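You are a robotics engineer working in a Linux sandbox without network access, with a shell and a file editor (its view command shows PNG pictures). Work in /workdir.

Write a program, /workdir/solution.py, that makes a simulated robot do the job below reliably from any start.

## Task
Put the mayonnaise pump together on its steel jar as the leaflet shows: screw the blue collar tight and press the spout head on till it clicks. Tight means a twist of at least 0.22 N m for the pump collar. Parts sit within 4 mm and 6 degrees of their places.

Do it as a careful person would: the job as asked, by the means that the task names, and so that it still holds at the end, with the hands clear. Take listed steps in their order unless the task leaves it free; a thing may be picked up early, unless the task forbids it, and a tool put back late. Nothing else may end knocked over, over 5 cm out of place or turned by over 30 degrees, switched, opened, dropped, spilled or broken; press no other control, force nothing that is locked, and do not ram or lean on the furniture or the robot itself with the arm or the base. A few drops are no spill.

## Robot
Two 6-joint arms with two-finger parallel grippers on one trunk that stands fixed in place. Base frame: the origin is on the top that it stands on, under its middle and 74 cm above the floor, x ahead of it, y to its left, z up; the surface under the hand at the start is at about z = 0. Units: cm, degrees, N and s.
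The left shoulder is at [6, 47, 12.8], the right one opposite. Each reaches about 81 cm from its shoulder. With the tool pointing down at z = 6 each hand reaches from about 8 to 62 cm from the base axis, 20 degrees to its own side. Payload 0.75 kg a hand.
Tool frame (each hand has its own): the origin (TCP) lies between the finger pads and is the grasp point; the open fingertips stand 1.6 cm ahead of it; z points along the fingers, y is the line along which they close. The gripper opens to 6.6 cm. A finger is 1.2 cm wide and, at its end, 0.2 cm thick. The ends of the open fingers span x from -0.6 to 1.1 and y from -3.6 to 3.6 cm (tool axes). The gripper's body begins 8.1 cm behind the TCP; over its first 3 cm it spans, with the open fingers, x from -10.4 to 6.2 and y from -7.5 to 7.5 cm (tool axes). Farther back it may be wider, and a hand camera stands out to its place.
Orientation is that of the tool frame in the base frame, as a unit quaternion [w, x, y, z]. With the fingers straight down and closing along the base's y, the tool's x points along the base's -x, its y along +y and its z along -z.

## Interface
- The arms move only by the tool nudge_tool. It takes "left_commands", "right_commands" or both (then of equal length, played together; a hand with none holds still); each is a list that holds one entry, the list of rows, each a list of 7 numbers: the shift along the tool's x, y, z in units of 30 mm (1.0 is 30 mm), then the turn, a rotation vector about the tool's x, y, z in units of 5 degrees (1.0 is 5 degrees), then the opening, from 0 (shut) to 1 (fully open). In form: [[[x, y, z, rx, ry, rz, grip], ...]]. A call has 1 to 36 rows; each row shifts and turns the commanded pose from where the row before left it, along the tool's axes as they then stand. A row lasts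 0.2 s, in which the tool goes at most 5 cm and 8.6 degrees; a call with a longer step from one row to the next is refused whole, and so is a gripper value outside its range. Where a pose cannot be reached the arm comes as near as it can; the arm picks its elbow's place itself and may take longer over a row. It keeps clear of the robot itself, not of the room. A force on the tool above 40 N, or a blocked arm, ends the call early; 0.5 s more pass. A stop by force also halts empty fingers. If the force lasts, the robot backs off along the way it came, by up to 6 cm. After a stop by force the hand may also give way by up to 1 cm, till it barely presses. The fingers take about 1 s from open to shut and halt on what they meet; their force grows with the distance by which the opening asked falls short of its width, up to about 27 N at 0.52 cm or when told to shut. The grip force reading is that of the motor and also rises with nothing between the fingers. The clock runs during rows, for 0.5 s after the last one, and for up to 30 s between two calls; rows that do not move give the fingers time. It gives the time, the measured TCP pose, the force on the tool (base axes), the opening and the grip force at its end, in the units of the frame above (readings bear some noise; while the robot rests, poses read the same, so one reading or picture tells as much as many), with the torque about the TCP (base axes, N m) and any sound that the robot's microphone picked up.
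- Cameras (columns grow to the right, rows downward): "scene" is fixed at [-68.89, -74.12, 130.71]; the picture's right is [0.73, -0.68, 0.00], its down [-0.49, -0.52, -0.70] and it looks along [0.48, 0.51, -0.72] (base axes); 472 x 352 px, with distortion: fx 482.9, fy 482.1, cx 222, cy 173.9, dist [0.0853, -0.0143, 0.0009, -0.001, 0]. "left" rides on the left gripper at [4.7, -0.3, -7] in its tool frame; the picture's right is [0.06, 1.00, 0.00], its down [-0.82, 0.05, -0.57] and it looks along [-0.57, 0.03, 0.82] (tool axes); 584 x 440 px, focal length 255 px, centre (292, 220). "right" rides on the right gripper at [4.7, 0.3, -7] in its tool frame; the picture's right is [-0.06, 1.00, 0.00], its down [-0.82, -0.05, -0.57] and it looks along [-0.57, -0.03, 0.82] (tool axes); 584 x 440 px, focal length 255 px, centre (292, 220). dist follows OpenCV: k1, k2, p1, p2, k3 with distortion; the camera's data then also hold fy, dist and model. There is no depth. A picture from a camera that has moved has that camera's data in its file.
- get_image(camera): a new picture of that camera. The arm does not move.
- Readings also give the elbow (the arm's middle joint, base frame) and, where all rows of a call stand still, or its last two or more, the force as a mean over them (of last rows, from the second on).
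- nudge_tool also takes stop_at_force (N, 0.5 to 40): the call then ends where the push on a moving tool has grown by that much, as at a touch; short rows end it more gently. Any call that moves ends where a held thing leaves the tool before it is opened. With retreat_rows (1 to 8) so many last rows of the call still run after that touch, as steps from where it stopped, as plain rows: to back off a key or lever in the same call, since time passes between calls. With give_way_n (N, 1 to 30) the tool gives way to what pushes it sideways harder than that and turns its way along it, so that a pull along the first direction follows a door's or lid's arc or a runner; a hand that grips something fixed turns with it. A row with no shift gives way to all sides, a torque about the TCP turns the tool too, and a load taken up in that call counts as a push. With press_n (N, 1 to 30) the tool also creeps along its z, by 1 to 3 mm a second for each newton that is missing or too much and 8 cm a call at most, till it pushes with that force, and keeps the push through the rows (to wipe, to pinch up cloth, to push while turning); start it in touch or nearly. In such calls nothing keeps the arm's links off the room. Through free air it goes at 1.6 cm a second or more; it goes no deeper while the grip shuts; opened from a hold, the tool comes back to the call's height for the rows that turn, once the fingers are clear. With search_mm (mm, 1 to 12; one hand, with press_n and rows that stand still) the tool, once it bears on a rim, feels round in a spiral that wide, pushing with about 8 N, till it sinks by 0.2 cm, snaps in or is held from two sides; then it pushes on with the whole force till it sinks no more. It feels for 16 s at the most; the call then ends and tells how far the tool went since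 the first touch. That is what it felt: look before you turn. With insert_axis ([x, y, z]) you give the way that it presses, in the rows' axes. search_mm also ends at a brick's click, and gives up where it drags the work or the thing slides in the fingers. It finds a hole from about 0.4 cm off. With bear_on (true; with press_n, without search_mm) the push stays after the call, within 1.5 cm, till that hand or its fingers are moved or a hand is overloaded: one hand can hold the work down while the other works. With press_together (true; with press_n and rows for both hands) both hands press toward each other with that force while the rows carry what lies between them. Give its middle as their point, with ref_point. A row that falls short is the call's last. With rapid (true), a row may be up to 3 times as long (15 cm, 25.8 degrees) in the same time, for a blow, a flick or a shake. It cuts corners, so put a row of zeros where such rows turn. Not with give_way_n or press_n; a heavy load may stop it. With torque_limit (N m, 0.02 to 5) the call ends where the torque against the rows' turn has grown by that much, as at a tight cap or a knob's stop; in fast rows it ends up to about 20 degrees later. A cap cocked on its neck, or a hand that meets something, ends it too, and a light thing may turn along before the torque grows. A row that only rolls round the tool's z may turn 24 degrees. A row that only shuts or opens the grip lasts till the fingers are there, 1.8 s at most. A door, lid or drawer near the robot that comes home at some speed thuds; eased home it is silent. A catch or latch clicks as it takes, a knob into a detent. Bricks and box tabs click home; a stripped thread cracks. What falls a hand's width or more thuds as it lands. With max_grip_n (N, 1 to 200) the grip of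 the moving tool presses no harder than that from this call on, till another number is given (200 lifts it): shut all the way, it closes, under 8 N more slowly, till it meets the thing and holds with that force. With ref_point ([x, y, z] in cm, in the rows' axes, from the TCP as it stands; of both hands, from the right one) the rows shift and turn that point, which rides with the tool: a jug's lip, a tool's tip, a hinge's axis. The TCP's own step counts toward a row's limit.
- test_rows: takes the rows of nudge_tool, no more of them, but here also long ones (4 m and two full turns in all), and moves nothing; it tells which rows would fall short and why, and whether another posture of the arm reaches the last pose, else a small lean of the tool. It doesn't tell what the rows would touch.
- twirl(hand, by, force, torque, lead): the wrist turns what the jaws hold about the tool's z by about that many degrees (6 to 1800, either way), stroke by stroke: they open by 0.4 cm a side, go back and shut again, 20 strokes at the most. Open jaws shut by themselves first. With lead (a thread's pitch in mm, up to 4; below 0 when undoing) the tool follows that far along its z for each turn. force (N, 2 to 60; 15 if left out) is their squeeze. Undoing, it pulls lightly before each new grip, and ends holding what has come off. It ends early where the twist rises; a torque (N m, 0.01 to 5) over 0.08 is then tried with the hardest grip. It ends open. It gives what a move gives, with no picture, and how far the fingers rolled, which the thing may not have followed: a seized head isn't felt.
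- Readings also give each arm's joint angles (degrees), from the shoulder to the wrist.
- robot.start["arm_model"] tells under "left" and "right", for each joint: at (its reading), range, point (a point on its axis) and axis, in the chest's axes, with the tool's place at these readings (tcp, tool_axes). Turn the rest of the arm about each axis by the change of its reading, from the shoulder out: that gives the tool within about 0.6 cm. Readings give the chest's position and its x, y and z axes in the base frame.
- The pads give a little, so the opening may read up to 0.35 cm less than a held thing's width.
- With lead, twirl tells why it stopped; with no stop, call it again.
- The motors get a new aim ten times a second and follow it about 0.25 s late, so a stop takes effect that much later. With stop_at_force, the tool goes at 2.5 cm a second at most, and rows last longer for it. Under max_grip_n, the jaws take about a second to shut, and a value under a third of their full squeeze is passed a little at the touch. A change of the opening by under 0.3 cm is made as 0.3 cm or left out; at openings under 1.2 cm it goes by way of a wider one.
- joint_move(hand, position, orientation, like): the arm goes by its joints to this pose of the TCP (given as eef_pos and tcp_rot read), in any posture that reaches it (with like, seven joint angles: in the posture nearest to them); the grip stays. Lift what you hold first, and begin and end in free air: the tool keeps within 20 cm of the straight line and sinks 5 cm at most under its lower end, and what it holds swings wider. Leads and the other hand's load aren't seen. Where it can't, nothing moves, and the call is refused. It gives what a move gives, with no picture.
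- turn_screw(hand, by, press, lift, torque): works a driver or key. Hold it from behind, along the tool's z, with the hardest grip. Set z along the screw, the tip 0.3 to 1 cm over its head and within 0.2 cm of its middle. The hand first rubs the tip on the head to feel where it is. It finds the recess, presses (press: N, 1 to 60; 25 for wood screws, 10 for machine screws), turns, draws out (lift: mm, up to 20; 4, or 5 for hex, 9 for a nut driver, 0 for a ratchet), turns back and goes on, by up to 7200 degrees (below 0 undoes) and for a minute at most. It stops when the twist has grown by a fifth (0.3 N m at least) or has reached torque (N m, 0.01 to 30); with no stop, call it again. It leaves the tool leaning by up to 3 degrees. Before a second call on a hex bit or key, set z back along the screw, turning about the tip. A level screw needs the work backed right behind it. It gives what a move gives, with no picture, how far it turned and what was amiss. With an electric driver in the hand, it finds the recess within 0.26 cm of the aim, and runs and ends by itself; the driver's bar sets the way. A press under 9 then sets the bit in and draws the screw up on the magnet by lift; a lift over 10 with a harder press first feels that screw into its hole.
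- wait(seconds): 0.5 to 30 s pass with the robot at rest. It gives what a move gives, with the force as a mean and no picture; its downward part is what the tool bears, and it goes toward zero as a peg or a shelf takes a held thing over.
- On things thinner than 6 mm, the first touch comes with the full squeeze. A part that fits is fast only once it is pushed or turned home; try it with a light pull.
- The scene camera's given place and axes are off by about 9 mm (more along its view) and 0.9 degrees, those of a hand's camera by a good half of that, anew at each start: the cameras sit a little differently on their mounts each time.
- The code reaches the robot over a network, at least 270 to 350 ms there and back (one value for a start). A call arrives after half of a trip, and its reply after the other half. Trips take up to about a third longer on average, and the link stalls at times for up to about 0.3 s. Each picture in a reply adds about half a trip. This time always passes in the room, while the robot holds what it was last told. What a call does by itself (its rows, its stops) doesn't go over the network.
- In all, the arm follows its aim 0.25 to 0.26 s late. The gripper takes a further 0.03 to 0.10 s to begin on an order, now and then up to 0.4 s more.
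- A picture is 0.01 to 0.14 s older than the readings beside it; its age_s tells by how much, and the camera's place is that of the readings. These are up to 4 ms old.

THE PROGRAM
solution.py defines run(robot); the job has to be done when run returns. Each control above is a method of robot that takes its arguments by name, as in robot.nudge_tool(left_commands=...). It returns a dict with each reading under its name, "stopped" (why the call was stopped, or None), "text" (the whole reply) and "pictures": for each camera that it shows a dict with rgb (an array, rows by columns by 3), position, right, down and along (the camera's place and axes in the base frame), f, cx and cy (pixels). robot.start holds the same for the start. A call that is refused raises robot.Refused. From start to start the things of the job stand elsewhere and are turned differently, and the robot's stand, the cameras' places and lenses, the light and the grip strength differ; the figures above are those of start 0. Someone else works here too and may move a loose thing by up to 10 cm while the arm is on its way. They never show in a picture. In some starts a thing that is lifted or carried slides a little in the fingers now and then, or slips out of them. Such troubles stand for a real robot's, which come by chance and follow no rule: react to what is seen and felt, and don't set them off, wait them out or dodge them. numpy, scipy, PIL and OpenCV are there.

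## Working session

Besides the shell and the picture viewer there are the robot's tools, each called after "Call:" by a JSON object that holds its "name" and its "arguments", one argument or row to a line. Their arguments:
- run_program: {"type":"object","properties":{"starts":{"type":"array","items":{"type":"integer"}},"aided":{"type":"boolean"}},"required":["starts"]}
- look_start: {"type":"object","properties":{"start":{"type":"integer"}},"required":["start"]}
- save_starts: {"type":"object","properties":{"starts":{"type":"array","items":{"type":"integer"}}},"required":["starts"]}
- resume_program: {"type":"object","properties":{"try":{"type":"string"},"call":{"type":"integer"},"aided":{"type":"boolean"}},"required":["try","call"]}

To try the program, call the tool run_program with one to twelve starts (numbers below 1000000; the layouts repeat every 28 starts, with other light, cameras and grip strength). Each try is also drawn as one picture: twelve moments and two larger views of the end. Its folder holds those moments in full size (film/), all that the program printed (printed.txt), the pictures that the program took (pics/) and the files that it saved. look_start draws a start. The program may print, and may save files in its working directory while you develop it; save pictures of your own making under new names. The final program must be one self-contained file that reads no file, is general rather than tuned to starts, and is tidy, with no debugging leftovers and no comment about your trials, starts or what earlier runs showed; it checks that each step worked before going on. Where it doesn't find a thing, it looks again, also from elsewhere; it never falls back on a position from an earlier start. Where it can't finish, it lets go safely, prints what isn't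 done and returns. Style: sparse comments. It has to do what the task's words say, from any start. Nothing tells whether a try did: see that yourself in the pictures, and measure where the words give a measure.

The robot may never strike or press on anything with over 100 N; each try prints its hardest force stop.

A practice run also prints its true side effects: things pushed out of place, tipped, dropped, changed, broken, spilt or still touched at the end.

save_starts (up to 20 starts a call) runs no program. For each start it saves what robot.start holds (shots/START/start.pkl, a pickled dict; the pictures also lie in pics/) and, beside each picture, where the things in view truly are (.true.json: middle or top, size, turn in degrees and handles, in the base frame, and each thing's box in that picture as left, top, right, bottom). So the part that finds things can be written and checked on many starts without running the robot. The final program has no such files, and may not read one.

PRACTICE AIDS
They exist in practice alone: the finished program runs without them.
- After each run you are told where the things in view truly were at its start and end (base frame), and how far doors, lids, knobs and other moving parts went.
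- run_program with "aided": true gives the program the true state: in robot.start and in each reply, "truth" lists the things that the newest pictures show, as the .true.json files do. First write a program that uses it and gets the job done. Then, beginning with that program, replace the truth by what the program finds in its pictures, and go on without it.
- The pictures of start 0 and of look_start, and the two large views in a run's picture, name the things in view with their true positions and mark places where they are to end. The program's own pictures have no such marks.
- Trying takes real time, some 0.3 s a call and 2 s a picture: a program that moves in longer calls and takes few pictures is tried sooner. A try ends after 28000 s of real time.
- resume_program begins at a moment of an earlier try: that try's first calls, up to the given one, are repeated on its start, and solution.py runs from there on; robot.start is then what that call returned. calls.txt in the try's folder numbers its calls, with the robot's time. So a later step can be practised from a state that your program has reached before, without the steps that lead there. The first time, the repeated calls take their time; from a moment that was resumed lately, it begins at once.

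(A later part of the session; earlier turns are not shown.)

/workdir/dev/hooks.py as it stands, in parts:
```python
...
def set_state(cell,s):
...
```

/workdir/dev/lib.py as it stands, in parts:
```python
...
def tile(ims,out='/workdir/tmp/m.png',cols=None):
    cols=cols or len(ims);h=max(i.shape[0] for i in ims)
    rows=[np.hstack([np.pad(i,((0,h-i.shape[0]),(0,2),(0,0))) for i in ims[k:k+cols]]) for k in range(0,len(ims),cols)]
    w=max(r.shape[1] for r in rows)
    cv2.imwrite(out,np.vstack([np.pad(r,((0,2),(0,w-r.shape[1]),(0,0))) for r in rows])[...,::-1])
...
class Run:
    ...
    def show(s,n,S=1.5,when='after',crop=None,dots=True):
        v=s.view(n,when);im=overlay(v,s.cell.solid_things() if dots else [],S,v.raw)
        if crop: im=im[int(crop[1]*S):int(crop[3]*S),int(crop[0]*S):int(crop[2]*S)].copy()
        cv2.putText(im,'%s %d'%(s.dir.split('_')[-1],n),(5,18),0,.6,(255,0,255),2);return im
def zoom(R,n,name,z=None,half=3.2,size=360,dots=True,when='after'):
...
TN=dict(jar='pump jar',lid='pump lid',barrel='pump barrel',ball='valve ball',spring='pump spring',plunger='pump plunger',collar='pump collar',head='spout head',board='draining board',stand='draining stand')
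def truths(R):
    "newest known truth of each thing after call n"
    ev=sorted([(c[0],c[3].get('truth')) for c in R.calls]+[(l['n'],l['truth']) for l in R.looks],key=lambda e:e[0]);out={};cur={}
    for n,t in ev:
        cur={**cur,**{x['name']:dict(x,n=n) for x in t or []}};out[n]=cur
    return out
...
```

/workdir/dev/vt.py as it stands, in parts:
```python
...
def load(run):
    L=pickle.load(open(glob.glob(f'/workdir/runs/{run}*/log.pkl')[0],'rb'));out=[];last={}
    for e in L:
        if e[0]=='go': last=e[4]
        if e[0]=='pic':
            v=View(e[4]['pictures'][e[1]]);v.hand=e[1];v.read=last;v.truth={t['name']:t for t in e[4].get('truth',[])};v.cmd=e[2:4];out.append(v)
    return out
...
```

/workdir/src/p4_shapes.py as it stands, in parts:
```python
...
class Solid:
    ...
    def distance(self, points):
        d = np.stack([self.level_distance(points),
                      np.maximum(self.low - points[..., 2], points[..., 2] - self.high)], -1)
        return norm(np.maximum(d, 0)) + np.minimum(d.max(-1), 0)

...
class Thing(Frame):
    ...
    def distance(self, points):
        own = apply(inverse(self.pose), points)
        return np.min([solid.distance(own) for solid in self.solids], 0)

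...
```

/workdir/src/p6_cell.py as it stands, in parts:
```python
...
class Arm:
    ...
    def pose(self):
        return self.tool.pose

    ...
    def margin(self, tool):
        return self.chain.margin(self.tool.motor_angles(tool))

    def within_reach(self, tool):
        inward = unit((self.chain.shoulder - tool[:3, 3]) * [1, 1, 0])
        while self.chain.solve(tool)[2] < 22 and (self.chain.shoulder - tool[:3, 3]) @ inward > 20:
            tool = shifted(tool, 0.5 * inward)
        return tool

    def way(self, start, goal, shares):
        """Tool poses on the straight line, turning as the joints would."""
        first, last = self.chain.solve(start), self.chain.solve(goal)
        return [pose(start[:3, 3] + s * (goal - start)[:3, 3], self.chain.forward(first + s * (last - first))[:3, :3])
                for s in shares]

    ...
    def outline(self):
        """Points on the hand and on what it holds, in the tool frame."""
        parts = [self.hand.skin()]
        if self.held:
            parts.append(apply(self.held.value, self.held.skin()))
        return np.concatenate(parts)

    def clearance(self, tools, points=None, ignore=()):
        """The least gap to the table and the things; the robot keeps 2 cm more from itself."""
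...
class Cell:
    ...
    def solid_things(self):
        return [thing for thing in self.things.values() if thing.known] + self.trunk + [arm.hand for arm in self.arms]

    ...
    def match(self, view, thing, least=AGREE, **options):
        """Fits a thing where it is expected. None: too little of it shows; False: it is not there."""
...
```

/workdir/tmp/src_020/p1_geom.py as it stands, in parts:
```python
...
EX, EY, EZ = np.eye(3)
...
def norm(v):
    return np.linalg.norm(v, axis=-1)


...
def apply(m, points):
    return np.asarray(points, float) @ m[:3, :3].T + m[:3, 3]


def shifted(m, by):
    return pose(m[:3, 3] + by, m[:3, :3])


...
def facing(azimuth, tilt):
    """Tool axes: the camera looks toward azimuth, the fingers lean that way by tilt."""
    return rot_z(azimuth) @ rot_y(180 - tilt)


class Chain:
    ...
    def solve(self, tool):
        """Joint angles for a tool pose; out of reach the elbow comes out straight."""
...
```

```bash
cd /workdir/dev; python3 - <<'E'
from lib import *
R=Run('024_start53')
for c in R.calls:
    if c[0] in(282,283):
        r=c[3];print([ (k,v) for k,v in r.items() if 'reach' in k or 'allow' in k]);print(r['text'][380:1300]);print()
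print(R.start['arm_model']['left']['range'])
import glob
for d in sorted(glob.glob('/workdir/runs/02*')):
    try: L=pickle.load(open(d+'/log.pkl','rb'))
    except Exception as e: continue
    keys={}
    for c in L['calls']:
        for k in c[3]:
            if not k.startswith(('left_','right_','chest')) and k not in('stopped','text','clock','truth','heard','stops so far'): keys.setdefault(k[:44],[]).append(c[0])
    zs=max(max(c[3]['left_eef_pos'][2],c[3]['right_eef_pos'][2]) for c in L['calls']) if L['calls'] else 0
    print(d[-11:],'maxz %.0f'%zs,{k:(len(v),v[:3]) for k,v in keys.items() if 'allow' not in k})
E
```

```text
[('left hand out of reach, approached as far as the arm can', 'row 10 (row 10: joint 5 at its end (1 is at the shoulder); short by 0.5 cm and 0.0 degrees)'), ("left joints allow a turn about the tool's z of", [170.0, -170.0])]
s end (1 is at the shoulder); short by 0.5 cm and 0.0 degrees)
right_eef_pos: [3.77, -11.93, 29.75]
right_tcp_rot: [0.201, -0.278, 0.935, 0.088]
right_ft_force: [-0.1, -0.6, -0.2]
right_torque: [0.0, -0.01, 0.09]
right_opening: 6.55
right_gripper_force: 0.1
right_joint angles: [106.5, -9.1, 0.0, 90.6, -23.0, 88.0, 71.9]
right_elbow: [5.71, -45.9, 43.4]
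left joints allow a turn about the tool's z of: [170.0, -170.0]
chest position: [-0.01, -0.01, 12.79]
chest axes: [[1.0, 0.0, 0.0], [0.0, 1.0, 0.0], [0.0, 0.0, 1.0]]

[('left hand out of reach, approached as far as the arm can', 'row 1 (row 1: joint 5 at its end (1 is at the shoulder); short by 3.9 cm and 3.0 degrees)'), ("left joints allow a turn about the tool's z of", [170.0, -170.0])]
nd (1 is at the shoulder); short by 3.9 cm and 3.0 degrees)
right_eef_pos: [3.77, -11.93, 29.75]
right_tcp_rot: [0.201, -0.278, 0.935, 0.088]
right_ft_force: [0.0, 0.3, 0.0]
right_torque: [-0.01, -0.01, 0.05]
right_opening: 6.55
right_gripper_force: 0.1
right_joint angles: [106.5, -9.1, 0.0, 90.5, -23.0, 88.0, 71.9]
right_elbow: [5.71, -45.9, 43.4]
left joints allow a turn about the tool's z of: [170.0, -170.0]
chest position: [-0.01, -0.01, 12.79]
chest axes: [[1.0, 0.0, 0.0], [0.0, 1.0, 0.0], [0.0, 0.0, 1.0]]

[[-175.0, 175.0], [-104.0, 70.0], [0.0, 0.0], [2.0, 178.0], [-175.0, 175.0], [-105.0, 126.0], [-175.0, 175.0]]
020_start12 maxz 30 {'stopped in row 12 (right hand)': (1, [329])}
020_start16 maxz 30 {}
020_start21 maxz 33 {'stopped in row 11 (right hand)': (1, [342]), 'stopped in row 9 (left hand)': (1, [365])}
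020_start36 maxz 30 {'stopped in row 12 (right hand)': (1, [345])}
020_start37 maxz 30 {'stopped in row 12 (left hand)': (1, [324])}
020_start39 maxz 30 {'stopped in row 12 (right hand)': (1, [314])}
020_start41 maxz 30 {'stopped in row 11 (left hand)': (1, [319])}
020_start42 maxz 30 {'stopped in row 13 (left hand)': (1, [325])}
021_start16 maxz 30 {'stopped in row 14 (left hand)': (1, [327])}
021_start36 maxz 30 {'stopped in row 13 (right hand)': (1, [320]), 'stopped in row 3 (right hand)': (1, [347])}
021_start43 maxz 30 {'stopped in row 12 (left hand)': (1, [353])}
021_start44 maxz 30 {'stopped in row 12 (left hand)': (1, [330])}
021_start45 maxz 34 {'stopped in row 10 (right hand)': (1, [320])}
021_start46 maxz 30 {'stopped in row 14 (left hand)': (1, [387])}
021_start47 maxz 30 {'stopped in row 11 (right hand)': (1, [328])}
021_start48 maxz 30 {'stopped in row 12 (right hand)': (1, [343])}
021_start49 maxz 30 {'stopped in row 6 (left hand)': (1, [53]), 'stopped in row 12 (right hand)': (1, [353])}
021_start50 maxz 30 {'stopped in row 11 (left hand)': (1, [363])}
021_start51 maxz 30 {'right hand out of reach, approached as far a': (1, [134])}
021_start52 maxz 34 {'stopped in row 11 (right hand)': (1, [314])}
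022_start16 maxz 30 {}
022_start49 maxz 30 {}
022_start51 maxz 30 {}
023_start49 maxz 26 {}
024_start45 maxz 34 {'stopped in row 11 (right hand)': (1, [401])}
024_start49 maxz 30 {'stopped in row 10 (left hand)': (1, [49]), 'stopped in row 11 (left hand)': (1, [67]), 'left hand out of reach, approached as far as': (1, [290]), 'stopped in row 12 (right hand)': (1, [410])}
024_start51 maxz 30 {'stopped in row 14 (left hand)': (1, [314])}
024_start53 maxz 37 {'left hand out of reach, approached as far as': (18, [282, 283, 284]), 'right hand out of reach, approached as far a': (7, [286, 287, 288]), 'stopped in row 12 (left hand)': (1, [290]), 'stopped in row 12 (right hand)': (1, [340]), 'the right wrist leant on something, up to 5 ': (1, [371])}
024_start54 maxz 30 {'stopped in row 6 (left hand)': (1, [68]), 'stopped in row 11 (left hand)': (1, [341])}
024_start55 maxz 36 {'stopped in row 13 (right hand)': (1, [308])}
024_start56 maxz 30 {}
024_start57 maxz 30 {'stopped in row 12 (left hand)': (1, [305])}
024_start58 maxz 30 {'stopped in row 12 (left hand)': (1, [305])}
024_start59 maxz 30 {'stopped in row 13 (left hand)': (1, [300])}
024_start60 maxz 30 {'stopped in row 12 (right hand)': (1, [319])}
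024_start61 maxz 33 {'stopped in row 12 (right hand)': (1, [312]), 'stopped in row 3 (right hand)': (1, [329])}
```

```bash
cd /workdir/dev; python3 - <<'E'
from lib import *
for name,ns in (('021_start51',[133,134,135,136]),('024_start49',[48,49,66,67,289,290,291,292]),('024_start54',[67,68]),('021_start49',[52,53]),('024_start61',[328,329]),('021_start36',[346,347]),('020_start21',[364,365])):
  R=Run(name)
  for c in R.calls:
    if c[0] in ns:
        r=c[3];print(name,c[0],r['stopped'] and r['stopped'][:150],[ (k[:12],v) for k,v in r.items() if 'reach' in k],'L',np.array(r['left_eef_pos']),c[4][0][:3,3],np.array(r['left_joint angles']).round(),'R',np.array(r['right_eef_pos']),c[4][1][:3,3],np.array(r['right_joint angles']).round())
E
```

```text
021_start51 134 None [('right hand o', 'row 6 (row 6: joint 5 at its end (1 is at the shoulder); short by 1.0 cm and 0.0 degrees)')] L [12.7  23.03 25.63] [12.85 22.99 25.63] [ 74. -43.   0. 126.   0.  63.  -6.] R [16.64  2.57 18.52] [16.79  3.28 16.88] [ 78.  51.   0.  17.  -0. 124.  -4.]
021_start51 135 None [] L [12.7  23.03 25.63] [12.85 22.99 25.63] [ 74. -43.   0. 126.   0.  63.  -6.] R [16.64  2.49 18.  ] [16.76  3.31 16.9 ] [ 78.  50.   0.  20.  -0. 123.  -4.]
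024_start49 49 stopped in row 10 (left hand): the held thing left the tool; the commanded pose is now the measured one [] L [13.18 24.23  8.63] [13.01 23.86  9.24] [ 72. -27.   0. 146.   2.  44.   5.] R [ 17.85 -27.48  25.81] [ 17.9  -27.54  25.99] [ 56. -23.   0. 108.   3.  98.   4.]
024_start49 67 stopped in row 11 (left hand): the held thing left the tool; the commanded pose is now the measured one [] L [13.27 24.1   8.68] [13.36 24.05  8.87] [ 70. -26.   0. 145.   4.  45.  -1.] R [ 17.85 -27.52  25.81] [ 17.9  -27.54  25.99] [ 56. -23.   0. 108.   3.  98.   4.]
024_start49 289 None [] L [13.37 -9.04 22.47] [13.36 -8.97 22.98] [ 81.  48.   0.  15.   5. 107.  -1.] R [ 10.54 -24.31  28.41] [ 10.61 -24.41  28.84] [ 76. -45.   0. 122.   4.  70.   0.]
024_start49 290 None [('left hand ou', 'row 2 (row 2: the arm is stretched; short by 0.5 cm and 0.0 degrees)')] L [13.37 -9.02 22.3 ] [13.36 -8.97 22.98] [ 81.  48.   0.  15.   5. 107.  -1.] R [ 10.54 -24.31  28.41] [ 10.61 -24.41  28.84] [ 76. -45.   0. 122.   4.  70.   0.]
024_start54 67 None [] L [19.23 27.74  8.6 ] [19.31 27.53  8.83] [ 55. -27.   0. 146.   0.  45.   2.] R [ 15.03 -16.39  20.47] [ 14.94 -16.26  20.36] [ 72. -27.   0. 126.   3.  49.   1.]
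024_start54 68 stopped in row 6 (left hand): the held thing left the tool; the commanded pose is now the measured one [] L [19.25 27.63 16.3 ] [17.97 -0.45 16.29] [ 55. -34.   0. 135.   1.  62.   2.] R [ 14.93 -16.41  20.4 ] [ 14.94 -16.26  20.36] [ 72. -27.   0. 126.   3.  49.   1.]
021_start49 52 None [] L [13.06 24.35  8.76] [12.92 23.97  9.2 ] [ 72. -26.   0. 145.   1.  46.   6.] R [ 10.97 -24.03  20.01] [ 10.92 -24.    20.13] [ 75. -46.   0. 138.   4.  54.  -2.]
021_start49 53 stopped in row 6 (left hand): the held thing left the tool; the commanded pose is now the measured one [] L [12.74 23.97 16.18] [13.24 -8.46 16.88] [ 72. -32.   0. 134.   2.  62.   5.] R [ 10.91 -24.06  19.97] [ 10.92 -24.    20.13] [ 75. -46.   0. 138.   5.  54.  -2.]
024_start61 328 None [] L [10.77 19.27 20.26] [10.58 18.97 20.73] [ 81. -39.   0. 137.  -1.  42.  -3.] R [13.52 -3.63 13.8 ] [13.52 -3.71 13.17] [ 79.  17.   0.  84.   2.  78. -11.]
024_start61 329 stopped in row 3 (right hand): the torque grew by the amount asked; the commanded pose is now the measured one [] L [10.77 19.27 20.26] [10.58 18.97 20.73] [ 81. -39.   0. 137.  -1.  42.  -3.] R [13.55 -3.46 13.77] [13.52 -3.66 13.24] [79. 17.  0. 84.  2. 78. -6.]
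021_start36 346 None [] L [13.41 19.63 21.19] [13.43 19.54 21.2 ] [ 76. -40.   0. 137.  -4.  40.  -2.] R [18.8  -1.82 13.69] [18.76 -1.84 13.56] [  75.   24.    0.   75.   -2.   82. -158.]
021_start36 347 stopped in row 3 (right hand): the torque grew by the amount asked; the commanded pose is now the measured one [] L [13.41 19.63 21.19] [13.43 19.54 21.2 ] [ 76. -40.   0. 137.  -4.  40.  -2.] R [18.91 -1.75 13.54] [18.7  -1.88 13.07] [  75.   23.    0.   75.   -2.   81. -148.]
020_start21 365 stopped in row 9 (left hand): the held thing left the tool; the commanded pose is now the measured one [] L [13.82 13.67  7.34] [13.59 13.14  8.23] [ 82.  -1.   0. 124. -13.  48.  65.] R [13.85 -8.8  20.7 ] [13.87 -8.76 20.72] [ 77.   6.   0.  86.   3.  88. -27.]
```

```bash
cd /workdir/dev; cat > /workdir/tmp/a.py <<'E'
from lib import *
R=Run('024_start53');c=R.cell
set_state(c,dict(R.marks)['screw 0'])
arm=c.left;start=arm.pose;goal=pose([19,27,26],facing(-55,0));points=arm.outline()
print(arm.clearance([start]),arm.clearance([goal]))
for height in np.arange(20,38,3):
    corners=[arm.within_reach(shifted(end,(height-end[2,3])*EZ)) for end in (start,goal)]
    legs=zip([start,*corners],[*corners,goal],(4,16,4))
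    tools=[t for a,b,n in legs for t in arm.way(a,b,np.linspace(0,1,n))]
    P=np.concatenate([apply(t,points) for t in tools])
    print(height,corners[0][:3,3],'gap %.2f'%arm.clearance(tools,points),'margin %.0f'%min(arm.margin(t) for t in tools),{t.name:round(t.distance(P).min(),1) for t in c.solid_things() if t is not arm.hand and t.distance(P).min()<5})
print(c.left.chain.upper,c.left.chain.fore,c.left.chain.hand)
R=Run('024_start49')
for k in R.calls:
    if 286<=k[0]<=296: print(k[0],R.cell.left.chain.solve(k[4][0]),np.array(k[3]['left_joint angles']))
E
python3 /workdir/tmp/a.py 2>&1 || PYTHONPATH=$PYTHONPATH:. python3 /workdir/tmp/a.py; grep -n "^\[2[789]" ../runs/024_start49/log.txt | cut -c1-170
```

```text
Traceback (most recent call last):
  File "/workdir/tmp/a.py", line 1, in <module>
    from lib import *
ModuleNotFoundError: No module named 'lib'
2.1934472732310986 14.19621500294977
20 [16.8  -3.45 20.  ] gap 2.19 margin 21 {'lid': np.float64(4.4), 'barrel': np.float64(3.6), 'plunger': np.float64(2.5), 'collar': np.float64(2.2), 'right hand': np.float64(5.0)}
23 [16.8  -3.45 23.  ] gap 2.19 margin 12 {'lid': np.float64(4.4), 'barrel': np.float64(3.6), 'plunger': np.float64(2.5), 'collar': np.float64(2.2), 'right hand': np.float64(5.0)}
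26 [16.59 -2.47 26.  ] gap 1.85 margin 4 {'lid': np.float64(4.4), 'barrel': np.float64(3.6), 'plunger': np.float64(2.5), 'collar': np.float64(2.2), 'right hand': np.float64(3.9)}
29 [16.07 -0.03 29.  ] gap 1.48 margin 3 {'lid': np.float64(4.4), 'barrel': np.float64(3.6), 'plunger': np.float64(2.5), 'collar': np.float64(2.2), 'right hand': np.float64(3.5)}
32 [15.65  1.93 32.  ] gap 1.92 margin -3 {'lid': np.float64(4.4), 'barrel': np.float64(3.6), 'plunger': np.float64(2.5), 'collar': np.float64(2.2), 'right hand': np.float64(3.9)}
35 [15.02  4.86 35.  ] gap 2.19 margin -6 {'lid': np.float64(4.4), 'barrel': np.float64(3.6), 'plunger': np.float64(2.5), 'collar': np.float64(2.2)}
30.587567735928268 30.000069999918335 19.973407320735237
286 [-94.   -22.27 144.57  -6.04  45.61   7.23] [ 94.  -22.1   0.  144.8   5.2  45.4  -6.6]
288 [-94.   -22.27 144.57  -6.04  45.61   7.23] [ 94.  -22.1   0.  144.7   5.3  45.7  -6.6]
289 [-80.73  47.67  14.54  -5.23 107.13   1.32] [ 80.9  48.1   0.   14.9   4.8 106.9  -1.4]
290 [-80.73  47.67  14.54  -5.23 107.13   1.32] [ 80.9  48.1   0.   15.1   4.8 107.   -1.4]
293 [-80.7   44.48  21.55  -4.52 103.52   0.87] [ 80.7  45.2   0.   23.4   4.2 102.1  -1. ]
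296 [-80.7   44.48  21.55  -4.8  104.1    0.87] [ 80.7  45.    0.   22.8   4.3 103.1  -1. ]
12:[28] look left left hand 0.93/93 board 1.00/46 jar 0.80/64 jar 0.41/33 jar 0.25/20 jar 0.16/13 jar 0.65/52 jar 0.40/32 jar 0.41/33 jar 0.30/24
124:[273] look left left hand 0.95/95 board 1.00/37 collar 0.86/64 collar 0.90/47
125:[285] look left board 1.00/36 collar 0.98/52
126:[287] look left board 1.00/35 collar 1.00/54
127:[291] look left stand 0.00/0 board 0.00/0 lid 1.00/42 barrel 0.66/23 plunger 0.00/0 collar 0.42/23 collar 0.91/51
128:[292] look right right hand 0.81/81 stand 0.00/0 lid 0.92/36 barrel 0.90/52 plunger 0.80/35 collar 1.00/57
129:[294] look left stand 0.00/0 board 0.00/0 lid 1.00/41 barrel 0.41/11 plunger 0.00/0 collar 0.95/53
130:[295] look right right hand 0.82/82 stand 0.00/0 lid 0.92/36 barrel 0.90/52 plunger 0.88/29 collar 1.00/53
```

```bash
cd /workdir/dev; sed -n '/== spring 0/,$p' ../runs/024_start56/log.txt | cut -c1-220; python3 - <<'E'
from lib import *
R=Run('024_start56')
ns=[l['n'] for l in R.looks if 168<=l['n']<=182]
tile([zoom(R,n,'spring',half=4,size=400,dots=d,when='before') for d in (False,True) for n in ns[:3]],cols=len(ns[:3]))
E
```

```text
[166] == spring 0 t=363
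[166] grasp right az 70 tilt 20 spring [ 19.61 -16.83   0.8 ] yaw -89.7 lean 0.0
[169] look right right hand 0.93/93 stand 1.00/36 spring 0.78/70 spring 0.86/78
[174] look right right hand 0.91/91 stand 0.97/35 spring 0.59/54 spring 0.71/65
[177] SETBACK the spring is not where it was
[177] == spring 1 t=389
[177] find spring
[179] look right right hand 0.92/92 stand 1.00/95 spring 0.92/44 spring 0.82/53 spring 0.24/15 spring 0.49/27 spring 0.71/57 spring 0.69/61 spring 0.57/25 spring 0.13/12
[181] look right right hand 0.93/93 stand 0.81/74 spring 0.47/27
[183] look right right hand 0.84/84 stand 0.99/84 spring 0.56/35 spring 0.76/35 spring 0.42/25 spring 0.25/19 spring 0.64/56 spring 0.48/30 spring 0.44/37 spring 0.26/23
[185] look right right hand 0.95/95 stand 1.00/96 spring 0.92/46 spring 0.60/38 spring 0.06/2 spring 0.46/29 spring 0.91/67 spring 0.57/50 spring 0.46/36 spring 0.19/16
[187] look right right hand 0.93/93 stand 0.88/78 spring 0.02/1
[189] look right right hand 0.95/95 stand 0.94/73 spring 0.86/56 spring 0.23/9 spring 0.07/2 spring 0.37/22 spring 0.80/72 spring 0.46/32 spring 0.34/23 spring 0.24/22
[191] TROUBLE the spring was not found
[191] look right right hand 0.90/90 stand 1.00/78 spring 0.64/57
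[193] NOT DONE ['fit the spring', 'fit the plunger', 'fit the collar', 'fit the head', 'screw the collar tight']
[193] == end t=432
```

```bash
cd /workdir/dev; python3 - <<'E'
from lib import *
R=Run('024_start56')
tile([zoom(R,n,'spring',half=4,size=400,dots=d,when='before') for d in (False,True) for n in (169,174,179)],cols=3)
E
```

```text
(no output)
```

View /workdir/tmp/m.png

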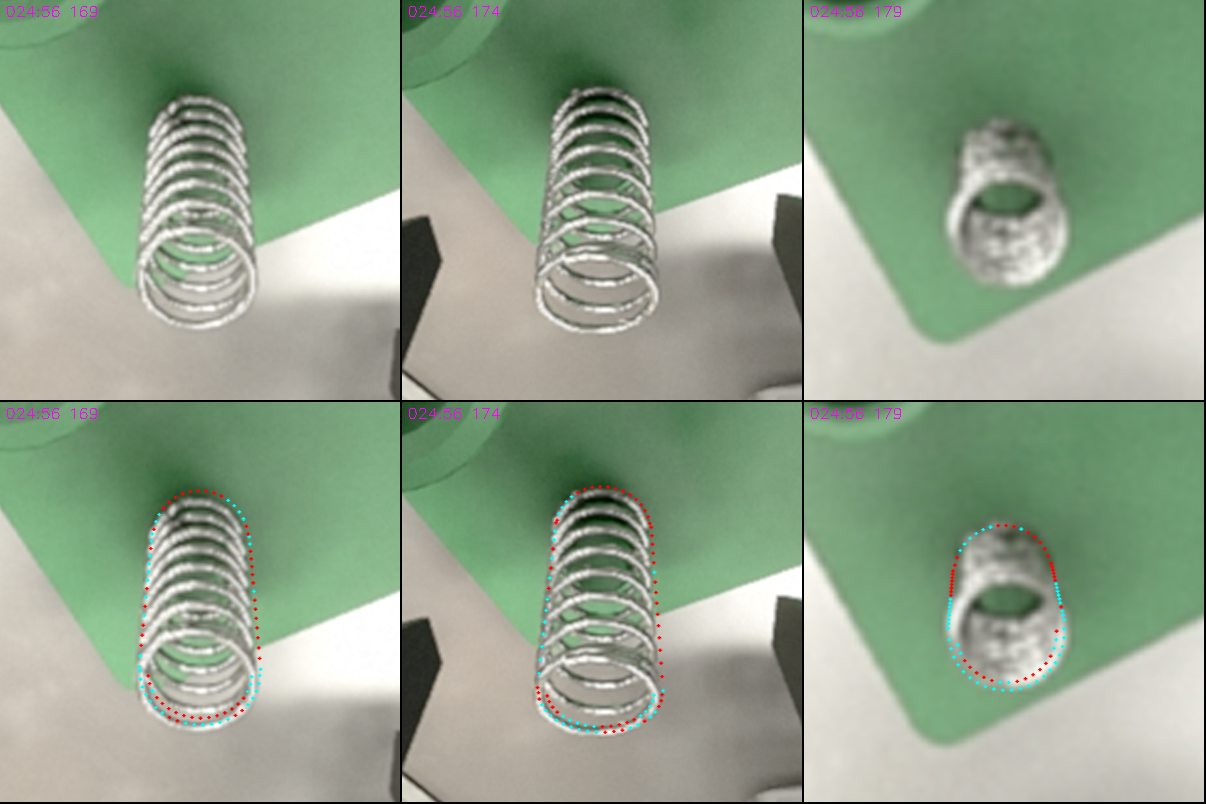

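```bash
cd /workdir/dev; for d in ../runs/02[0-4]*; do echo -n "${d: -11} "; sed -n '/== spring 0/,/== plunger 0/p' $d/log.txt 2>/dev/null| grep -o "spring [01]\.[0-9]*/[0-9]*\( spring [01]\.[0-9]*/[0-9]*\)*" | sed 's/spring //g; s/\/[0-9]*//g; s/0\././g; s/ />/' | tr '\n' ' '; echo; done | grep '\.'; sed -n '/== spring 0/,/== plunger 0/p' ../runs/024_start45/log.txt | grep -v look | cut -c1-200
```

```text
020_start12 .73>.79 .82>.79 .75>.83 .85>.79 .72>.79 .69>.72 .72>.78 .67>.64 .95 .00 
020_start16 .80>.83 .62>.67 .78>.83 .92 .84>.87 .80>.68 .87>.84 .76>.62 .78>.82 .58>.59 .57>.63 .83>.78 .72>.66 .73>.75 .49>.68 .71>.66 .82>.65 .57>.33 .78>.82 .62>.58 .71>.45 .82>.66 .67>.52 
020_start21 .81>.82 .83>.81 .84>.84 .89 .68>.80 .81>.79 .84>.86 .70>.54 .87 .00 
020_start36 .82>.84 .74>.74 .90 .87>.78 .74>.71 .59>.55 .79>.65 .55>.65 .68 .00 
020_start37 .87>.86 .79>.71 .87>.91 .94 .76>.84 .70>.73 .79>.74 .54>.44 .95 .00 
020_start39 .76>.75 .82>.81 .81>.91 .82>.82 .76>.87 .63>.68 .87>.77 .54>.62 1.00 .00 
020_start41 .80>.82 .80>.83 .85>.85 .89 .66>.84 .64>.56 .76>.86 .64>.64 .79 .00 
020_start42 .77>.79 .69>.79 .87>.84 .90 .89 .62>.81 .75>.67 .67>.83 .92 .00 
021_start16 .78>.76 .73>.69 .81>.77 .85>.90 .82>.81 .56>.74 .71>.71 .61>.74 
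021_start36 .84>.80 .67>.67 .86>.86 .81>.85 .84>.90 .71>.79 .85>.60 .62>.66 
021_start43 .78>.78 .77>.85 .82>.85 .71>.89 .85>.72 .78>.86 .77>.74 .68>.74 
021_start44 .80>.80 .66>.76 .81>.83 .95 .68>.80 .71>.80 .72>.77 .72>.68 
021_start45 .83>.82 .82>.83 .85>.87 .90 .77>.83 .74>.69 .83>.82 .78>.67 
021_start46 .82>.81 .83>.79 .82>.81 .82>.85 .78>.80 .58>.62 .87>.72 .72>.68 
021_start47 .70>.73 .69>.67 .79>.88 .84>.80 .81>.64 .78>.85 .84>.69 .69>.77 
021_start48 .83>.83 .66>.69 .77>.81 .95 .80>.79 .58>.62 .87>.89 .67>.65 
021_start49 .92 .86>.86 .82>.86 .77>.81 .85>.89 .61>.68 .84>.53 .48>.62 
021_start50 .82>.81 .71>.72 .73>.81 .77>.66 .82>.87 .71>.71 .82>.70 .67>.64 
021_start51 .73>.79 .77>.78 .72>.71 .79>.85 .81>.84 
021_start52 .81>.84 .68>.80 .78>.79 .87>.87 .78>.79 .68>.73 .79>.77 .70>.76 
024_start45 .77>.82 .75>.81 .87>.90 .88 .78>.64 .68>.68 .87>.77 .57>.72 .68>.52 .36>.43 .26>.57 .65>.73 .31>.43 .72>.81 .35>.67 .45>.43 .50>.60 .46>.56 .44>.71 .61>.62 .56>.63 .87>.69 .61>.57 
024_start49 .90 .80>.78 .87>.86 .80>.86 .77>.82 .58>.64 .84>.77 .62>.56 
024_start51 .75>.80 .77>.71 .85>.60 .87>.88 .77>.82 .48>.67 .83>.71 .53>.54 
024_start53 .85>.79 .70>.81 .90 .87>.92 .87>.62 .59>.60 .84>.70 .54>.60 
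024_start54 .86>.90 .73>.80 .83>.86 .77>.79 .90 .59>.59 .76>.70 .78>.59 
024_start55 .80>.79 .77>.88 .77>.91 .85>.90 .79>.81 .61>.64 .86>.89 .57>.65 
024_start56 .78>.86 .59>.71 .92>.82 .24 .49 .71 .69 .57 .13 .47 .56>.76 .42 .25 .64 .48 .44 .26 .92>.60 .06 .46 .91 .57 .46 .19 .02 .86>.23 .07 .37 .80 .46 .34 .24 .64 
024_start57 .74>.89 .87>.86 .70>.73 .76>.71 .83>.87 .55>.67 .68>.61 .57>.73 
024_start58 .81>.89 .79>.79 .78>.83 .86>.81 .86>.73 .74>.70 .86>.87 .73>.76 
024_start59 .70>.73 .75>.78 .85>.82 .92 .79>.79 .75>.73 .85>.79 .65>.66 
024_start60 .85>.86 .84>.77 .85>.89 .87>.84 .74>.90 .59>.68 .85>.74 .57>.63 
024_start61 .83>.88 .84>.84 .87>.81 .94 .76>.70 .75>.76 .83>.84 .68>.82 
[171] == spring 0 t=362
[171] grasp right az 71 tilt 20 spring [ 14.63 -21.91   0.79] yaw -89.4 lean 0.0
[198] lined [ 0.02  0.05 11.82] lean 0.0 yaw -10.1 in hand [0.42 0.01 1.38] [-0.25 -0.01 -0.97]
[201] lowered spring False [-0.45  0.23 10.65] lean 1.3 yaw -10.0 F [2.1 5.2 8.3]
[220] lined [-0.08  0.01 11.73] lean 0.4 yaw -10.0 in hand [0.45 0.01 1.48] [-0.34  0.02 -0.94]
[223] lowered spring False [-0.23  0.09 10.7 ] lean 1.2 yaw -10.1 F [0.1 3.4 7.9]
[234] lined [-0.02  0.04 11.85] lean 0.5 yaw -10.6 in hand [ 0.99 -0.01  1.21] [-0.55  0.05 -0.83]
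[237] lowered spring False [-0.3   0.12 10.7 ] lean 1.2 yaw -10.4 F [-0.1 -3.1  4. ]
[251] lined [-0.04 -0.05 11.68] lean 0.1 yaw -10.8 in hand [ 0.08 -0.    0.9 ] [-0.53  0.01 -0.85]
[255] lowered spring True [0.   0.   8.99] lean 0.3 yaw -11.0 F [ 0.  -0.6  0.9]
[262] rings 3.20 39.5 2.16
[262] rings 2.90 38.3 4.42
[262] rings 9.80 71.8 7.02
[262] inspected spring [0.  0.  4.9] lean 0.0 yaw -10.9
[262] == plunger 0 t=532
```

```bash
cd /workdir/dev; python3 - <<'E'
from lib import *
R=Run('024_start45');T=truths(R)
for n in (192,193,195,196,198,201,220,223,234,237,251,255):
    if n in T:
        s,b=T[n]['pump spring'],T[n]['pump barrel'];print(n,np.array(s['centre'])-b['centre'],{k:v for k,v in s.items() if k not in('name','centre','box')})
print([l['n'] for l in R.looks if 171<l['n']<256])
ns=[l['n'] for l in R.looks if 186<l['n']<222]
tile([zoom(R,n,'spring',half=4.5,size=300,dots=True) for n in ns],cols=5)
E
```

```text
192 [-0.3 -0.1 10.2] {'size': [2.2, 2.2, 5.0], 'yaw': -76.0, 'tilt': 1, 'foot_top_z': [15.7, 20.8], 'n': 192}
193 [-0.3 -0.1 10.2] {'size': [2.2, 2.2, 5.0], 'yaw': -76.0, 'tilt': 1, 'foot_top_z': [15.7, 20.8], 'n': 193}
195 [-0.1  0.   8.9] {'size': [2.2, 2.2, 5.0], 'yaw': -76.0, 'tilt': 0, 'foot_top_z': [14.4, 19.5], 'n': 195}
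196 [-0.1  0.   8.9] {'size': [2.2, 2.2, 5.0], 'yaw': -76.0, 'tilt': 0, 'foot_top_z': [14.4, 19.5], 'n': 196}
198 [ 0.  -0.3  9.1] {'size': [2.2, 2.2, 5.0], 'yaw': -76.0, 'tilt': 6, 'foot_top_z': [14.6, 19.9], 'n': 198}
201 [0. 0. 8.] {'size': [2.2, 2.2, 5.0], 'yaw': -76.0, 'tilt': 9, 'foot_top_z': [13.4, 18.8], 'n': 201}
220 [ 0.  -0.2  9.1] {'size': [2.2, 2.2, 5.0], 'yaw': -76.0, 'tilt': 5, 'foot_top_z': [14.6, 19.9], 'n': 220}
223 [ 0.  -0.3  8.1] {'size': [2.2, 2.2, 5.0], 'yaw': -76.0, 'tilt': 7, 'foot_top_z': [13.6, 18.9], 'n': 223}
234 [0.  0.5 9.3] {'size': [2.2, 2.2, 5.0], 'yaw': -77.0, 'tilt': 6, 'foot_top_z': [14.8, 20.0], 'n': 234}
237 [0.  0.6 8.2] {'size': [2.2, 2.2, 5.0], 'yaw': -76.0, 'tilt': 7, 'foot_top_z': [13.7, 18.9], 'n': 237}
251 [-0.1 -0.2  8.4] {'size': [2.2, 2.2, 5.0], 'yaw': -77.0, 'tilt': 4, 'foot_top_z': [13.9, 19.1], 'n': 251}
255 [-0.1 -0.1  5.7] {'size': [2.2, 2.2, 5.0], 'yaw': -78.0, 'tilt': 3, 'foot_top_z': [11.2, 16.4], 'n': 255}
[174, 179, 188, 190, 193, 194, 196, 197, 204, 205, 207, 209, 210, 227, 228, 230, 232, 233, 241, 242, 244, 246, 247]
```

View /workdir/tmp/m.png

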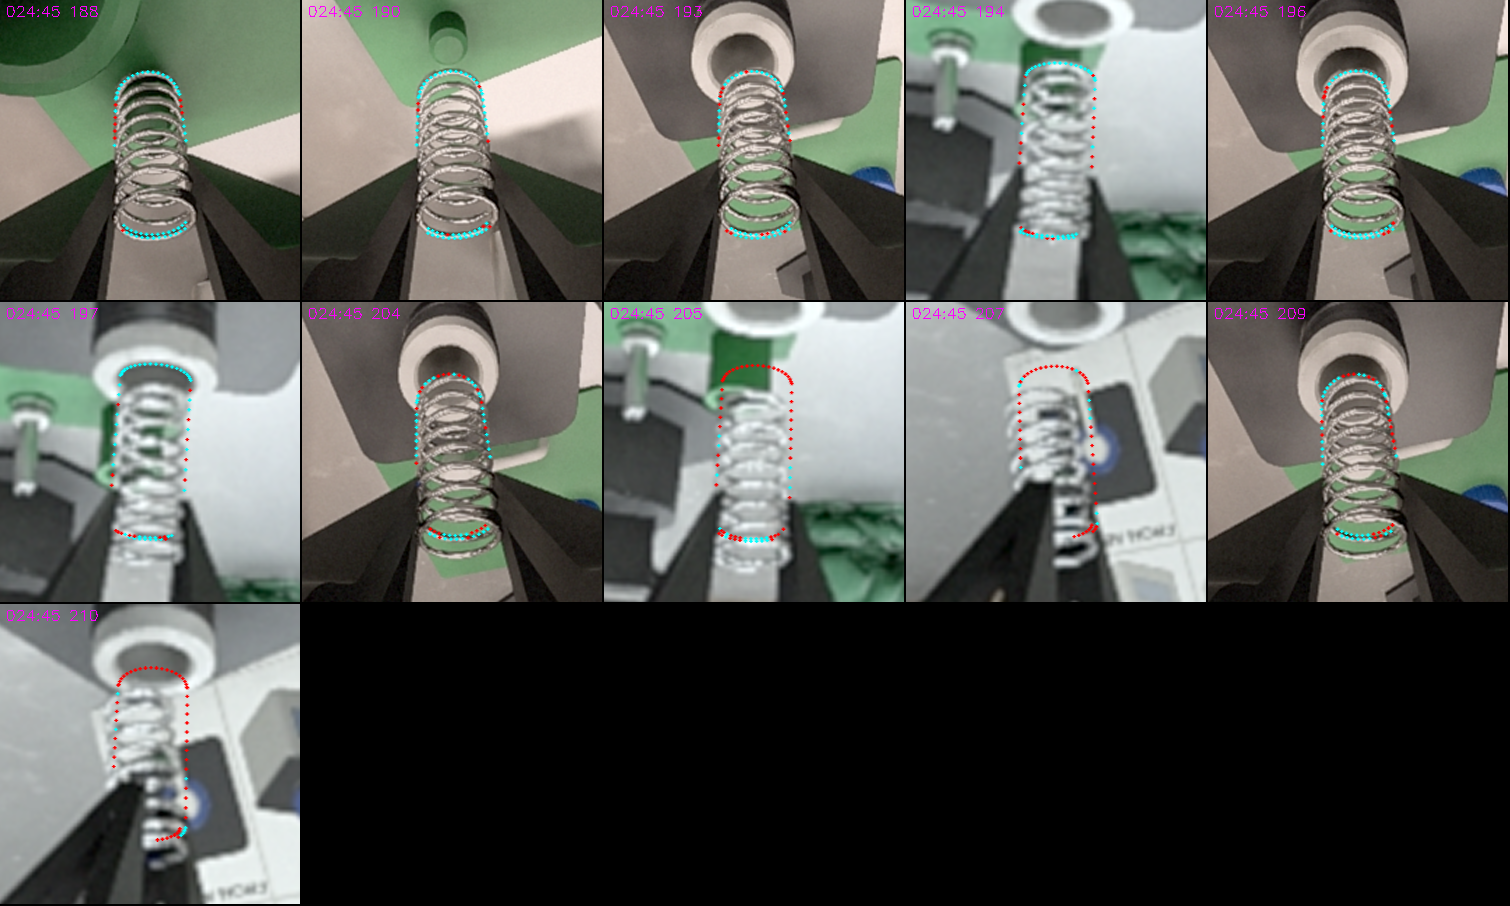

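```bash
cd /workdir/dev; cat > lined.py <<'E'
# lined.py PREFIX part : truth at the moment of being lined up
from lib import *
import re
name=sys.argv[2];base=dict(lid='jar',barrel='lid',collar='lid',head='lid').get(name,'barrel')
for d in sorted(glob.glob('/workdir/runs/%s*'%sys.argv[1])):
    try: R=Run(d.split('/')[-1])
    except Exception: continue
    T=truths(R);cur=None;out=[]
    for l in open(d+'/log.txt'):
        m=re.match(r'\[(\d+)\] == (\w+)',l)
        if m: cur=m[2]
        m=re.match(r'\[(\d+)\] lined \[(.*?)\]',l)
        if m and cur==name:
            t=T[int(m[1])]
            if TN[name] in t and TN[base] in t:
                s,b=t[TN[name]],t[TN[base]];out.append('%s t%s'%(np.array(s['centre'])-b['centre'],s.get('tilt')))
    print(d[-11:],*out)
E
python3 lined.py '02[014]' spring
```

```text
020_start12 [ 0.  -0.1  8.4] t1
020_start16 [-0.3 -0.6  8.3] t2 [0.3 0.1 7.9] t1 [ 0.6 -0.7  8.2] t0 [ 0.5 -0.5  8.2] t1
020_start21 [-0.1  0.   8.6] t1
020_start36 [ 0.2 -0.1  8.5] t2
020_start37 [0.3 0.  8.4] t1
020_start39 [0.  0.1 8.4] t2
020_start41 [0.  0.  8.3] t5
020_start42 [0.1 0.  8.7] t7
021_start16 [0.1 0.1 8.5] t2
021_start36 [0.  0.  8.6] t1
021_start43 [ 0.1 -0.1  8.3] t1
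021_start44 [ 0.  -0.1  8.4] t1
021_start45 [ 0.  -0.1  8.4] t1
021_start46 [0.1 0.  8.5] t2
021_start47 [0.1 0.1 8.4] t2
021_start48 [ 0.1 -0.2  8.4] t2
021_start49 [-0.1 -0.1  8.4] t0
021_start50 [ 0.  -0.1  8.6] t1
021_start51
021_start52 [0.  0.  8.4] t2
024_start45 [ 0.  -0.3  9.1] t6 [ 0.  -0.2  9.1] t5 [0.  0.5 9.3] t6 [-0.1 -0.2  8.4] t4
024_start49 [ 0.  -0.1  8.6] t1
024_start51 [ 0.  -0.1  8.4] t4
024_start53 [0.1 0.  8.5] t2
024_start54 [0.  0.  8.3] t0
024_start55 [ 0.  -0.1  8.4] t2
024_start56
024_start57 [0.  0.  8.3] t0
024_start58 [0.  0.  8.4] t1
024_start59 [0.1 0.  8.5] t1
024_start60 [ 0.  -0.1  8.4] t2
024_start61 [ 0.  -0.1  8.4] t1
```

```bash
cd /workdir/dev; python3 - <<'E'
from lib import *
R=Run('024_start54');T=truths(R);last=None
for n in sorted(T):
    b=T[n].get('draining board')
    if b and (last is None or norm(np.array(b['centre'])-last)>0.15): last=np.array(b['centre']);print(n,b['centre'],b['yaw'])
E
grep -v "\] look" ../runs/024_start54/log.txt | cut -c1-170 | sed -n '1,14p;/== collar 0/,$p'
```

```text
1 [16.0, 24.6, 0.4] -95.0
372 [15.0, 25.0, 0.4] -97.0
373 [14.8, 25.1, 0.4] -98.0
[26] find jar
[30] found jar [18.66  0.42  0.  ] yaw 14.7 lean 0.0
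[40] == lid 0 t=143
[40] grasp left az -54 tilt 15 lid [19.28 28.19  0.8 ] yaw 85.6 lean 0.0
[68] STOPPED stopped in row 6 (left hand): the held thing left the tool; the commanded pose is now the measured one
[69] SETBACK the lid slipped out of the fingers
[69] == lid 1 t=189
[69] find lid
[73] found lid [19.3  28.68  0.8 ] yaw 76.2 lean 0.0
[73] grasp left az -54 tilt 15 lid [19.3  28.68  0.8 ] yaw 76.2 lean 0.0
[92] lined [ 0.05 -0.01 10.76] lean 0.1 yaw -0.1 in hand [0.26 0.01 1.07] [-0.25 -0.   -0.97]
[95] lowered lid True [-0.06 -0.15  9.57] lean 0.3 yaw -0.0 F [-0.4  3.3  0.1]
[101] inspected lid [-0.02 -0.04  9.51] lean 0.2 yaw -0.1
[101] == barrel 0 t=250
[255] == collar 0 t=528
[255] grasp left az -80 tilt 0 collar [ 9.18 29.01  0.79] yaw -0.0 lean 0.0
[279] lined [0.03 0.05 7.39] lean 0.4 yaw -9.4 in hand [0.15 0.01 0.68] [-0.01  0.01 -1.  ]
[285] lowered collar True [0.02 0.05 3.26] lean 0.1 yaw -9.2 F [ 0.5 -4.6  4.4]
[291] inspected collar [ 0.   -0.02  3.23] lean 0.1 yaw -9.2
[291] == screw 0 t=592
[303] stroke False q5 156 tq 0.12 [0.   0.01 3.23] lean 0.2 yaw -9.2 lid [18.29  0.05  9.44] yaw 14.3 lean 0.2
[317] stroke False q5 157 tq 0.14 [-0.    0.02  3.01] lean 0.4 yaw -9.2 lid [18.29  0.08  9.46] yaw 13.8 lean 0.2
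[329] stroke False q5 157 tq 0.15 [0.   0.04 2.74] lean 0.5 yaw -9.2 lid [18.25  0.1   9.46] yaw 14.1 lean 0.2
[341] STOPPED stopped in row 11 (left hand): the torque grew by the amount asked; the commanded pose is now the measured one
[348] stroke True q5 -21 tq 0.57 [0.   0.05 2.45] lean 0.6 yaw -9.2 lid [18.24  0.26  9.47] yaw 13.8 lean 0.1
[353] screwed [0.   0.03 2.33] lean 0.6 yaw -9.2
[353] == head 0 t=754
[353] grasp left az -36 tilt 0 head [18.39 17.53  0.8 ] yaw -95.7 lean 0.0
[380] SETBACK the head slid in the fingers
[380] == head 1 t=814
[380] grasp left az -35 tilt 0 head [18.39 17.59  0.8 ] yaw -94.9 lean 0.0
[408] lined [ 0.04 -0.04  8.97] lean 0.3 yaw -0.2 in hand [0.21 0.04 0.81] [ 0.  0. -1.]
[415] SOUND snap
[415] lowered head True [ 0.02 -0.06  7.57] lean 0.2 yaw -0.0 F [ 1.4 -4.8 13.2]
[421] inspected head [-0.01 -0.03  7.61] lean 0.5 yaw 0.1
[423] == end t=888
```

```bash
cd /workdir/dev; python3 - <<'E'
from lib import *
R=Run('024_start54');T=truths(R)
for c in R.calls:
    if 360<=c[0]<=379:
        r=c[3];t=T[c[0]];h=t['spout head'];print(c[0],np.array(r['left_eef_pos']),np.array(r['left_ft_force']),r['left_opening'],h['centre'],h.get('tilt'),h['n'],t['draining board']['centre'])
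ns=[l['n'] for l in R.looks if 353<l['n']<382];print(ns)
tile([R.show(n,0.8) for n in ns[:6]],cols=3)
E
grep "^\[3[5-7]" ../runs/024_start54/log.txt | cut -c1-170
```

```text
360 [18.39 16.81  2.93] [0.4 0.7 0.6] 6.42 [15.0, 17.7, 1.9] 0 360 [16.0, 24.6, 0.4]
361 [18.35 16.8   2.89] [ 0.2 -1.4  0.8] 2.85 [15.0, 17.7, 1.9] 0 361 [16.0, 24.6, 0.4]
363 [18.22 17.11  7.27] [-1.8  5.2 -3.5] 2.85 [14.9, 18.0, 6.2] 1 363 [16.0, 24.6, 0.4]
365 [18.25 17.05  7.36] [-1.7  2.9 -2.5] 2.85 [14.9, 17.9, 6.3] 1 365 [16.0, 24.6, 0.4]
366 [18.46 -0.33 22.85] [-1.   3.7 -1.6] 2.85 [16.5, -1.4, 18.9] 48 366 [16.0, 24.6, 0.4]
369 [18.45 -0.29 26.88] [-2.4  8.5 -4.3] 2.85 [16.5, -1.4, 23.0] 48 369 [16.0, 24.6, 0.4]
370 [18.09 16.87 10.91] [ 2.4 -2.9  1.7] 2.85 [15.8, 16.7, 7.1] 48 370 [16.0, 24.6, 0.4]
371 [18.47 16.86  8.12] [-1.5  6.2  3.4] 2.85 [16.1, 16.8, 4.4] 45 371 [16.0, 24.6, 0.4]
372 [18.41 16.61  6.46] [0.4 1.2 3.6] 2.85 [15.5, 16.8, 3.5] 27 372 [15.0, 25.0, 0.4]
373 [18.5  16.61  5.45] [1.  1.3 4. ] 2.85 [15.5, 16.8, 3.0] 18 373 [14.8, 25.1, 0.4]
374 [18.37 16.67  4.35] [1.6 0.6 2. ] 2.85 [15.2, 17.0, 2.3] 7 374 [14.8, 25.1, 0.4]
375 [18.34 16.75  3.74] [-0.1  3.9  2.6] 2.85 [15.2, 17.1, 2.0] 2 375 [14.8, 25.1, 0.4]
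376 [18.34 16.72  3.55] [ 1.6  2.8 10.8] 2.85 [15.2, 17.1, 1.9] 0 376 [14.8, 25.0, 0.4]
377 [18.34 16.7   3.54] [-2.3  6.8 18. ] 2.85 [15.2, 17.0, 1.8] 0 377 [14.8, 25.0, 0.4]
378 [18.33 16.7   3.56] [-0.9  5.5  3.4] 2.85 [15.2, 17.1, 1.9] 0 378 [14.8, 25.0, 0.4]
379 [18.33 16.7   3.55] [ 1.2 -1.4  0.8] 6.57 [15.2, 17.1, 1.9] 0 379 [14.8, 25.0, 0.4]
[355, 359, 362, 364, 367, 368]
[37] look right right hand 0.87/87 stand 1.00/11 jar 0.84/61 jar 0.88/64
[351] look right right hand 0.77/77 stand 1.00/17 lid 1.00/28 plunger 0.52/13 collar 0.94/45
[353] look left left hand 0.81/81 stand 0.96/47 board 1.00/11 lid 0.97/75 plunger 0.98/41 collar 0.98/65
[353] screwed [0.   0.03 2.33] lean 0.6 yaw -9.2
[353] == head 0 t=754
[353] grasp left az -36 tilt 0 head [18.39 17.53  0.8 ] yaw -95.7 lean 0.0
[355] look left left hand 0.89/89 board 1.00/57 stand 0.00/0 head 0.90/129 head 1.00/49
[359] look left left hand 0.90/90 board 1.00/42 stand 0.00/0 head 0.86/121 head 0.86/120 head 1.00/46
[362] look left board 1.00/36 stand 0.00/0 head 0.90/94 head 1.00/45
[364] look left board 1.00/47 stand 0.00/0 head 0.90/95 head 1.00/45
[367] look left stand 0.70/61 board 0.98/54 lid 1.00/54 plunger 0.94/32 collar 0.87/40 head 0.14/14 head 0.42/43
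[368] look right right hand 0.69/69 stand 0.00/0 lid 0.91/31 plunger 0.79/33 collar 1.00/70 head 0.13/10 head 0.40/23Traceback (most recent call last):
  File "<stdin>", line 7, in <module>
  File "/workdir/dev/lib.py", line 36, in show
    v=s.view(n,when);im=overlay(v,s.cell.solid_things() if dots else [],S,v.raw)
                        ~~~~~~~^^^^^^^^^^^^^^^^^^^^^^^^^^^^^^^^^^^^^^^^^^^^^^^^^
  File "/workdir/dev/lib.py", line 11, in overlay
    _,px,n,ti,*_=view.samples(t);view.free=fr
                 ~~~~~~~~~~~~^^^
  File "<string>", line 676, in samples
ValueError: need at least one array to concatenate
```

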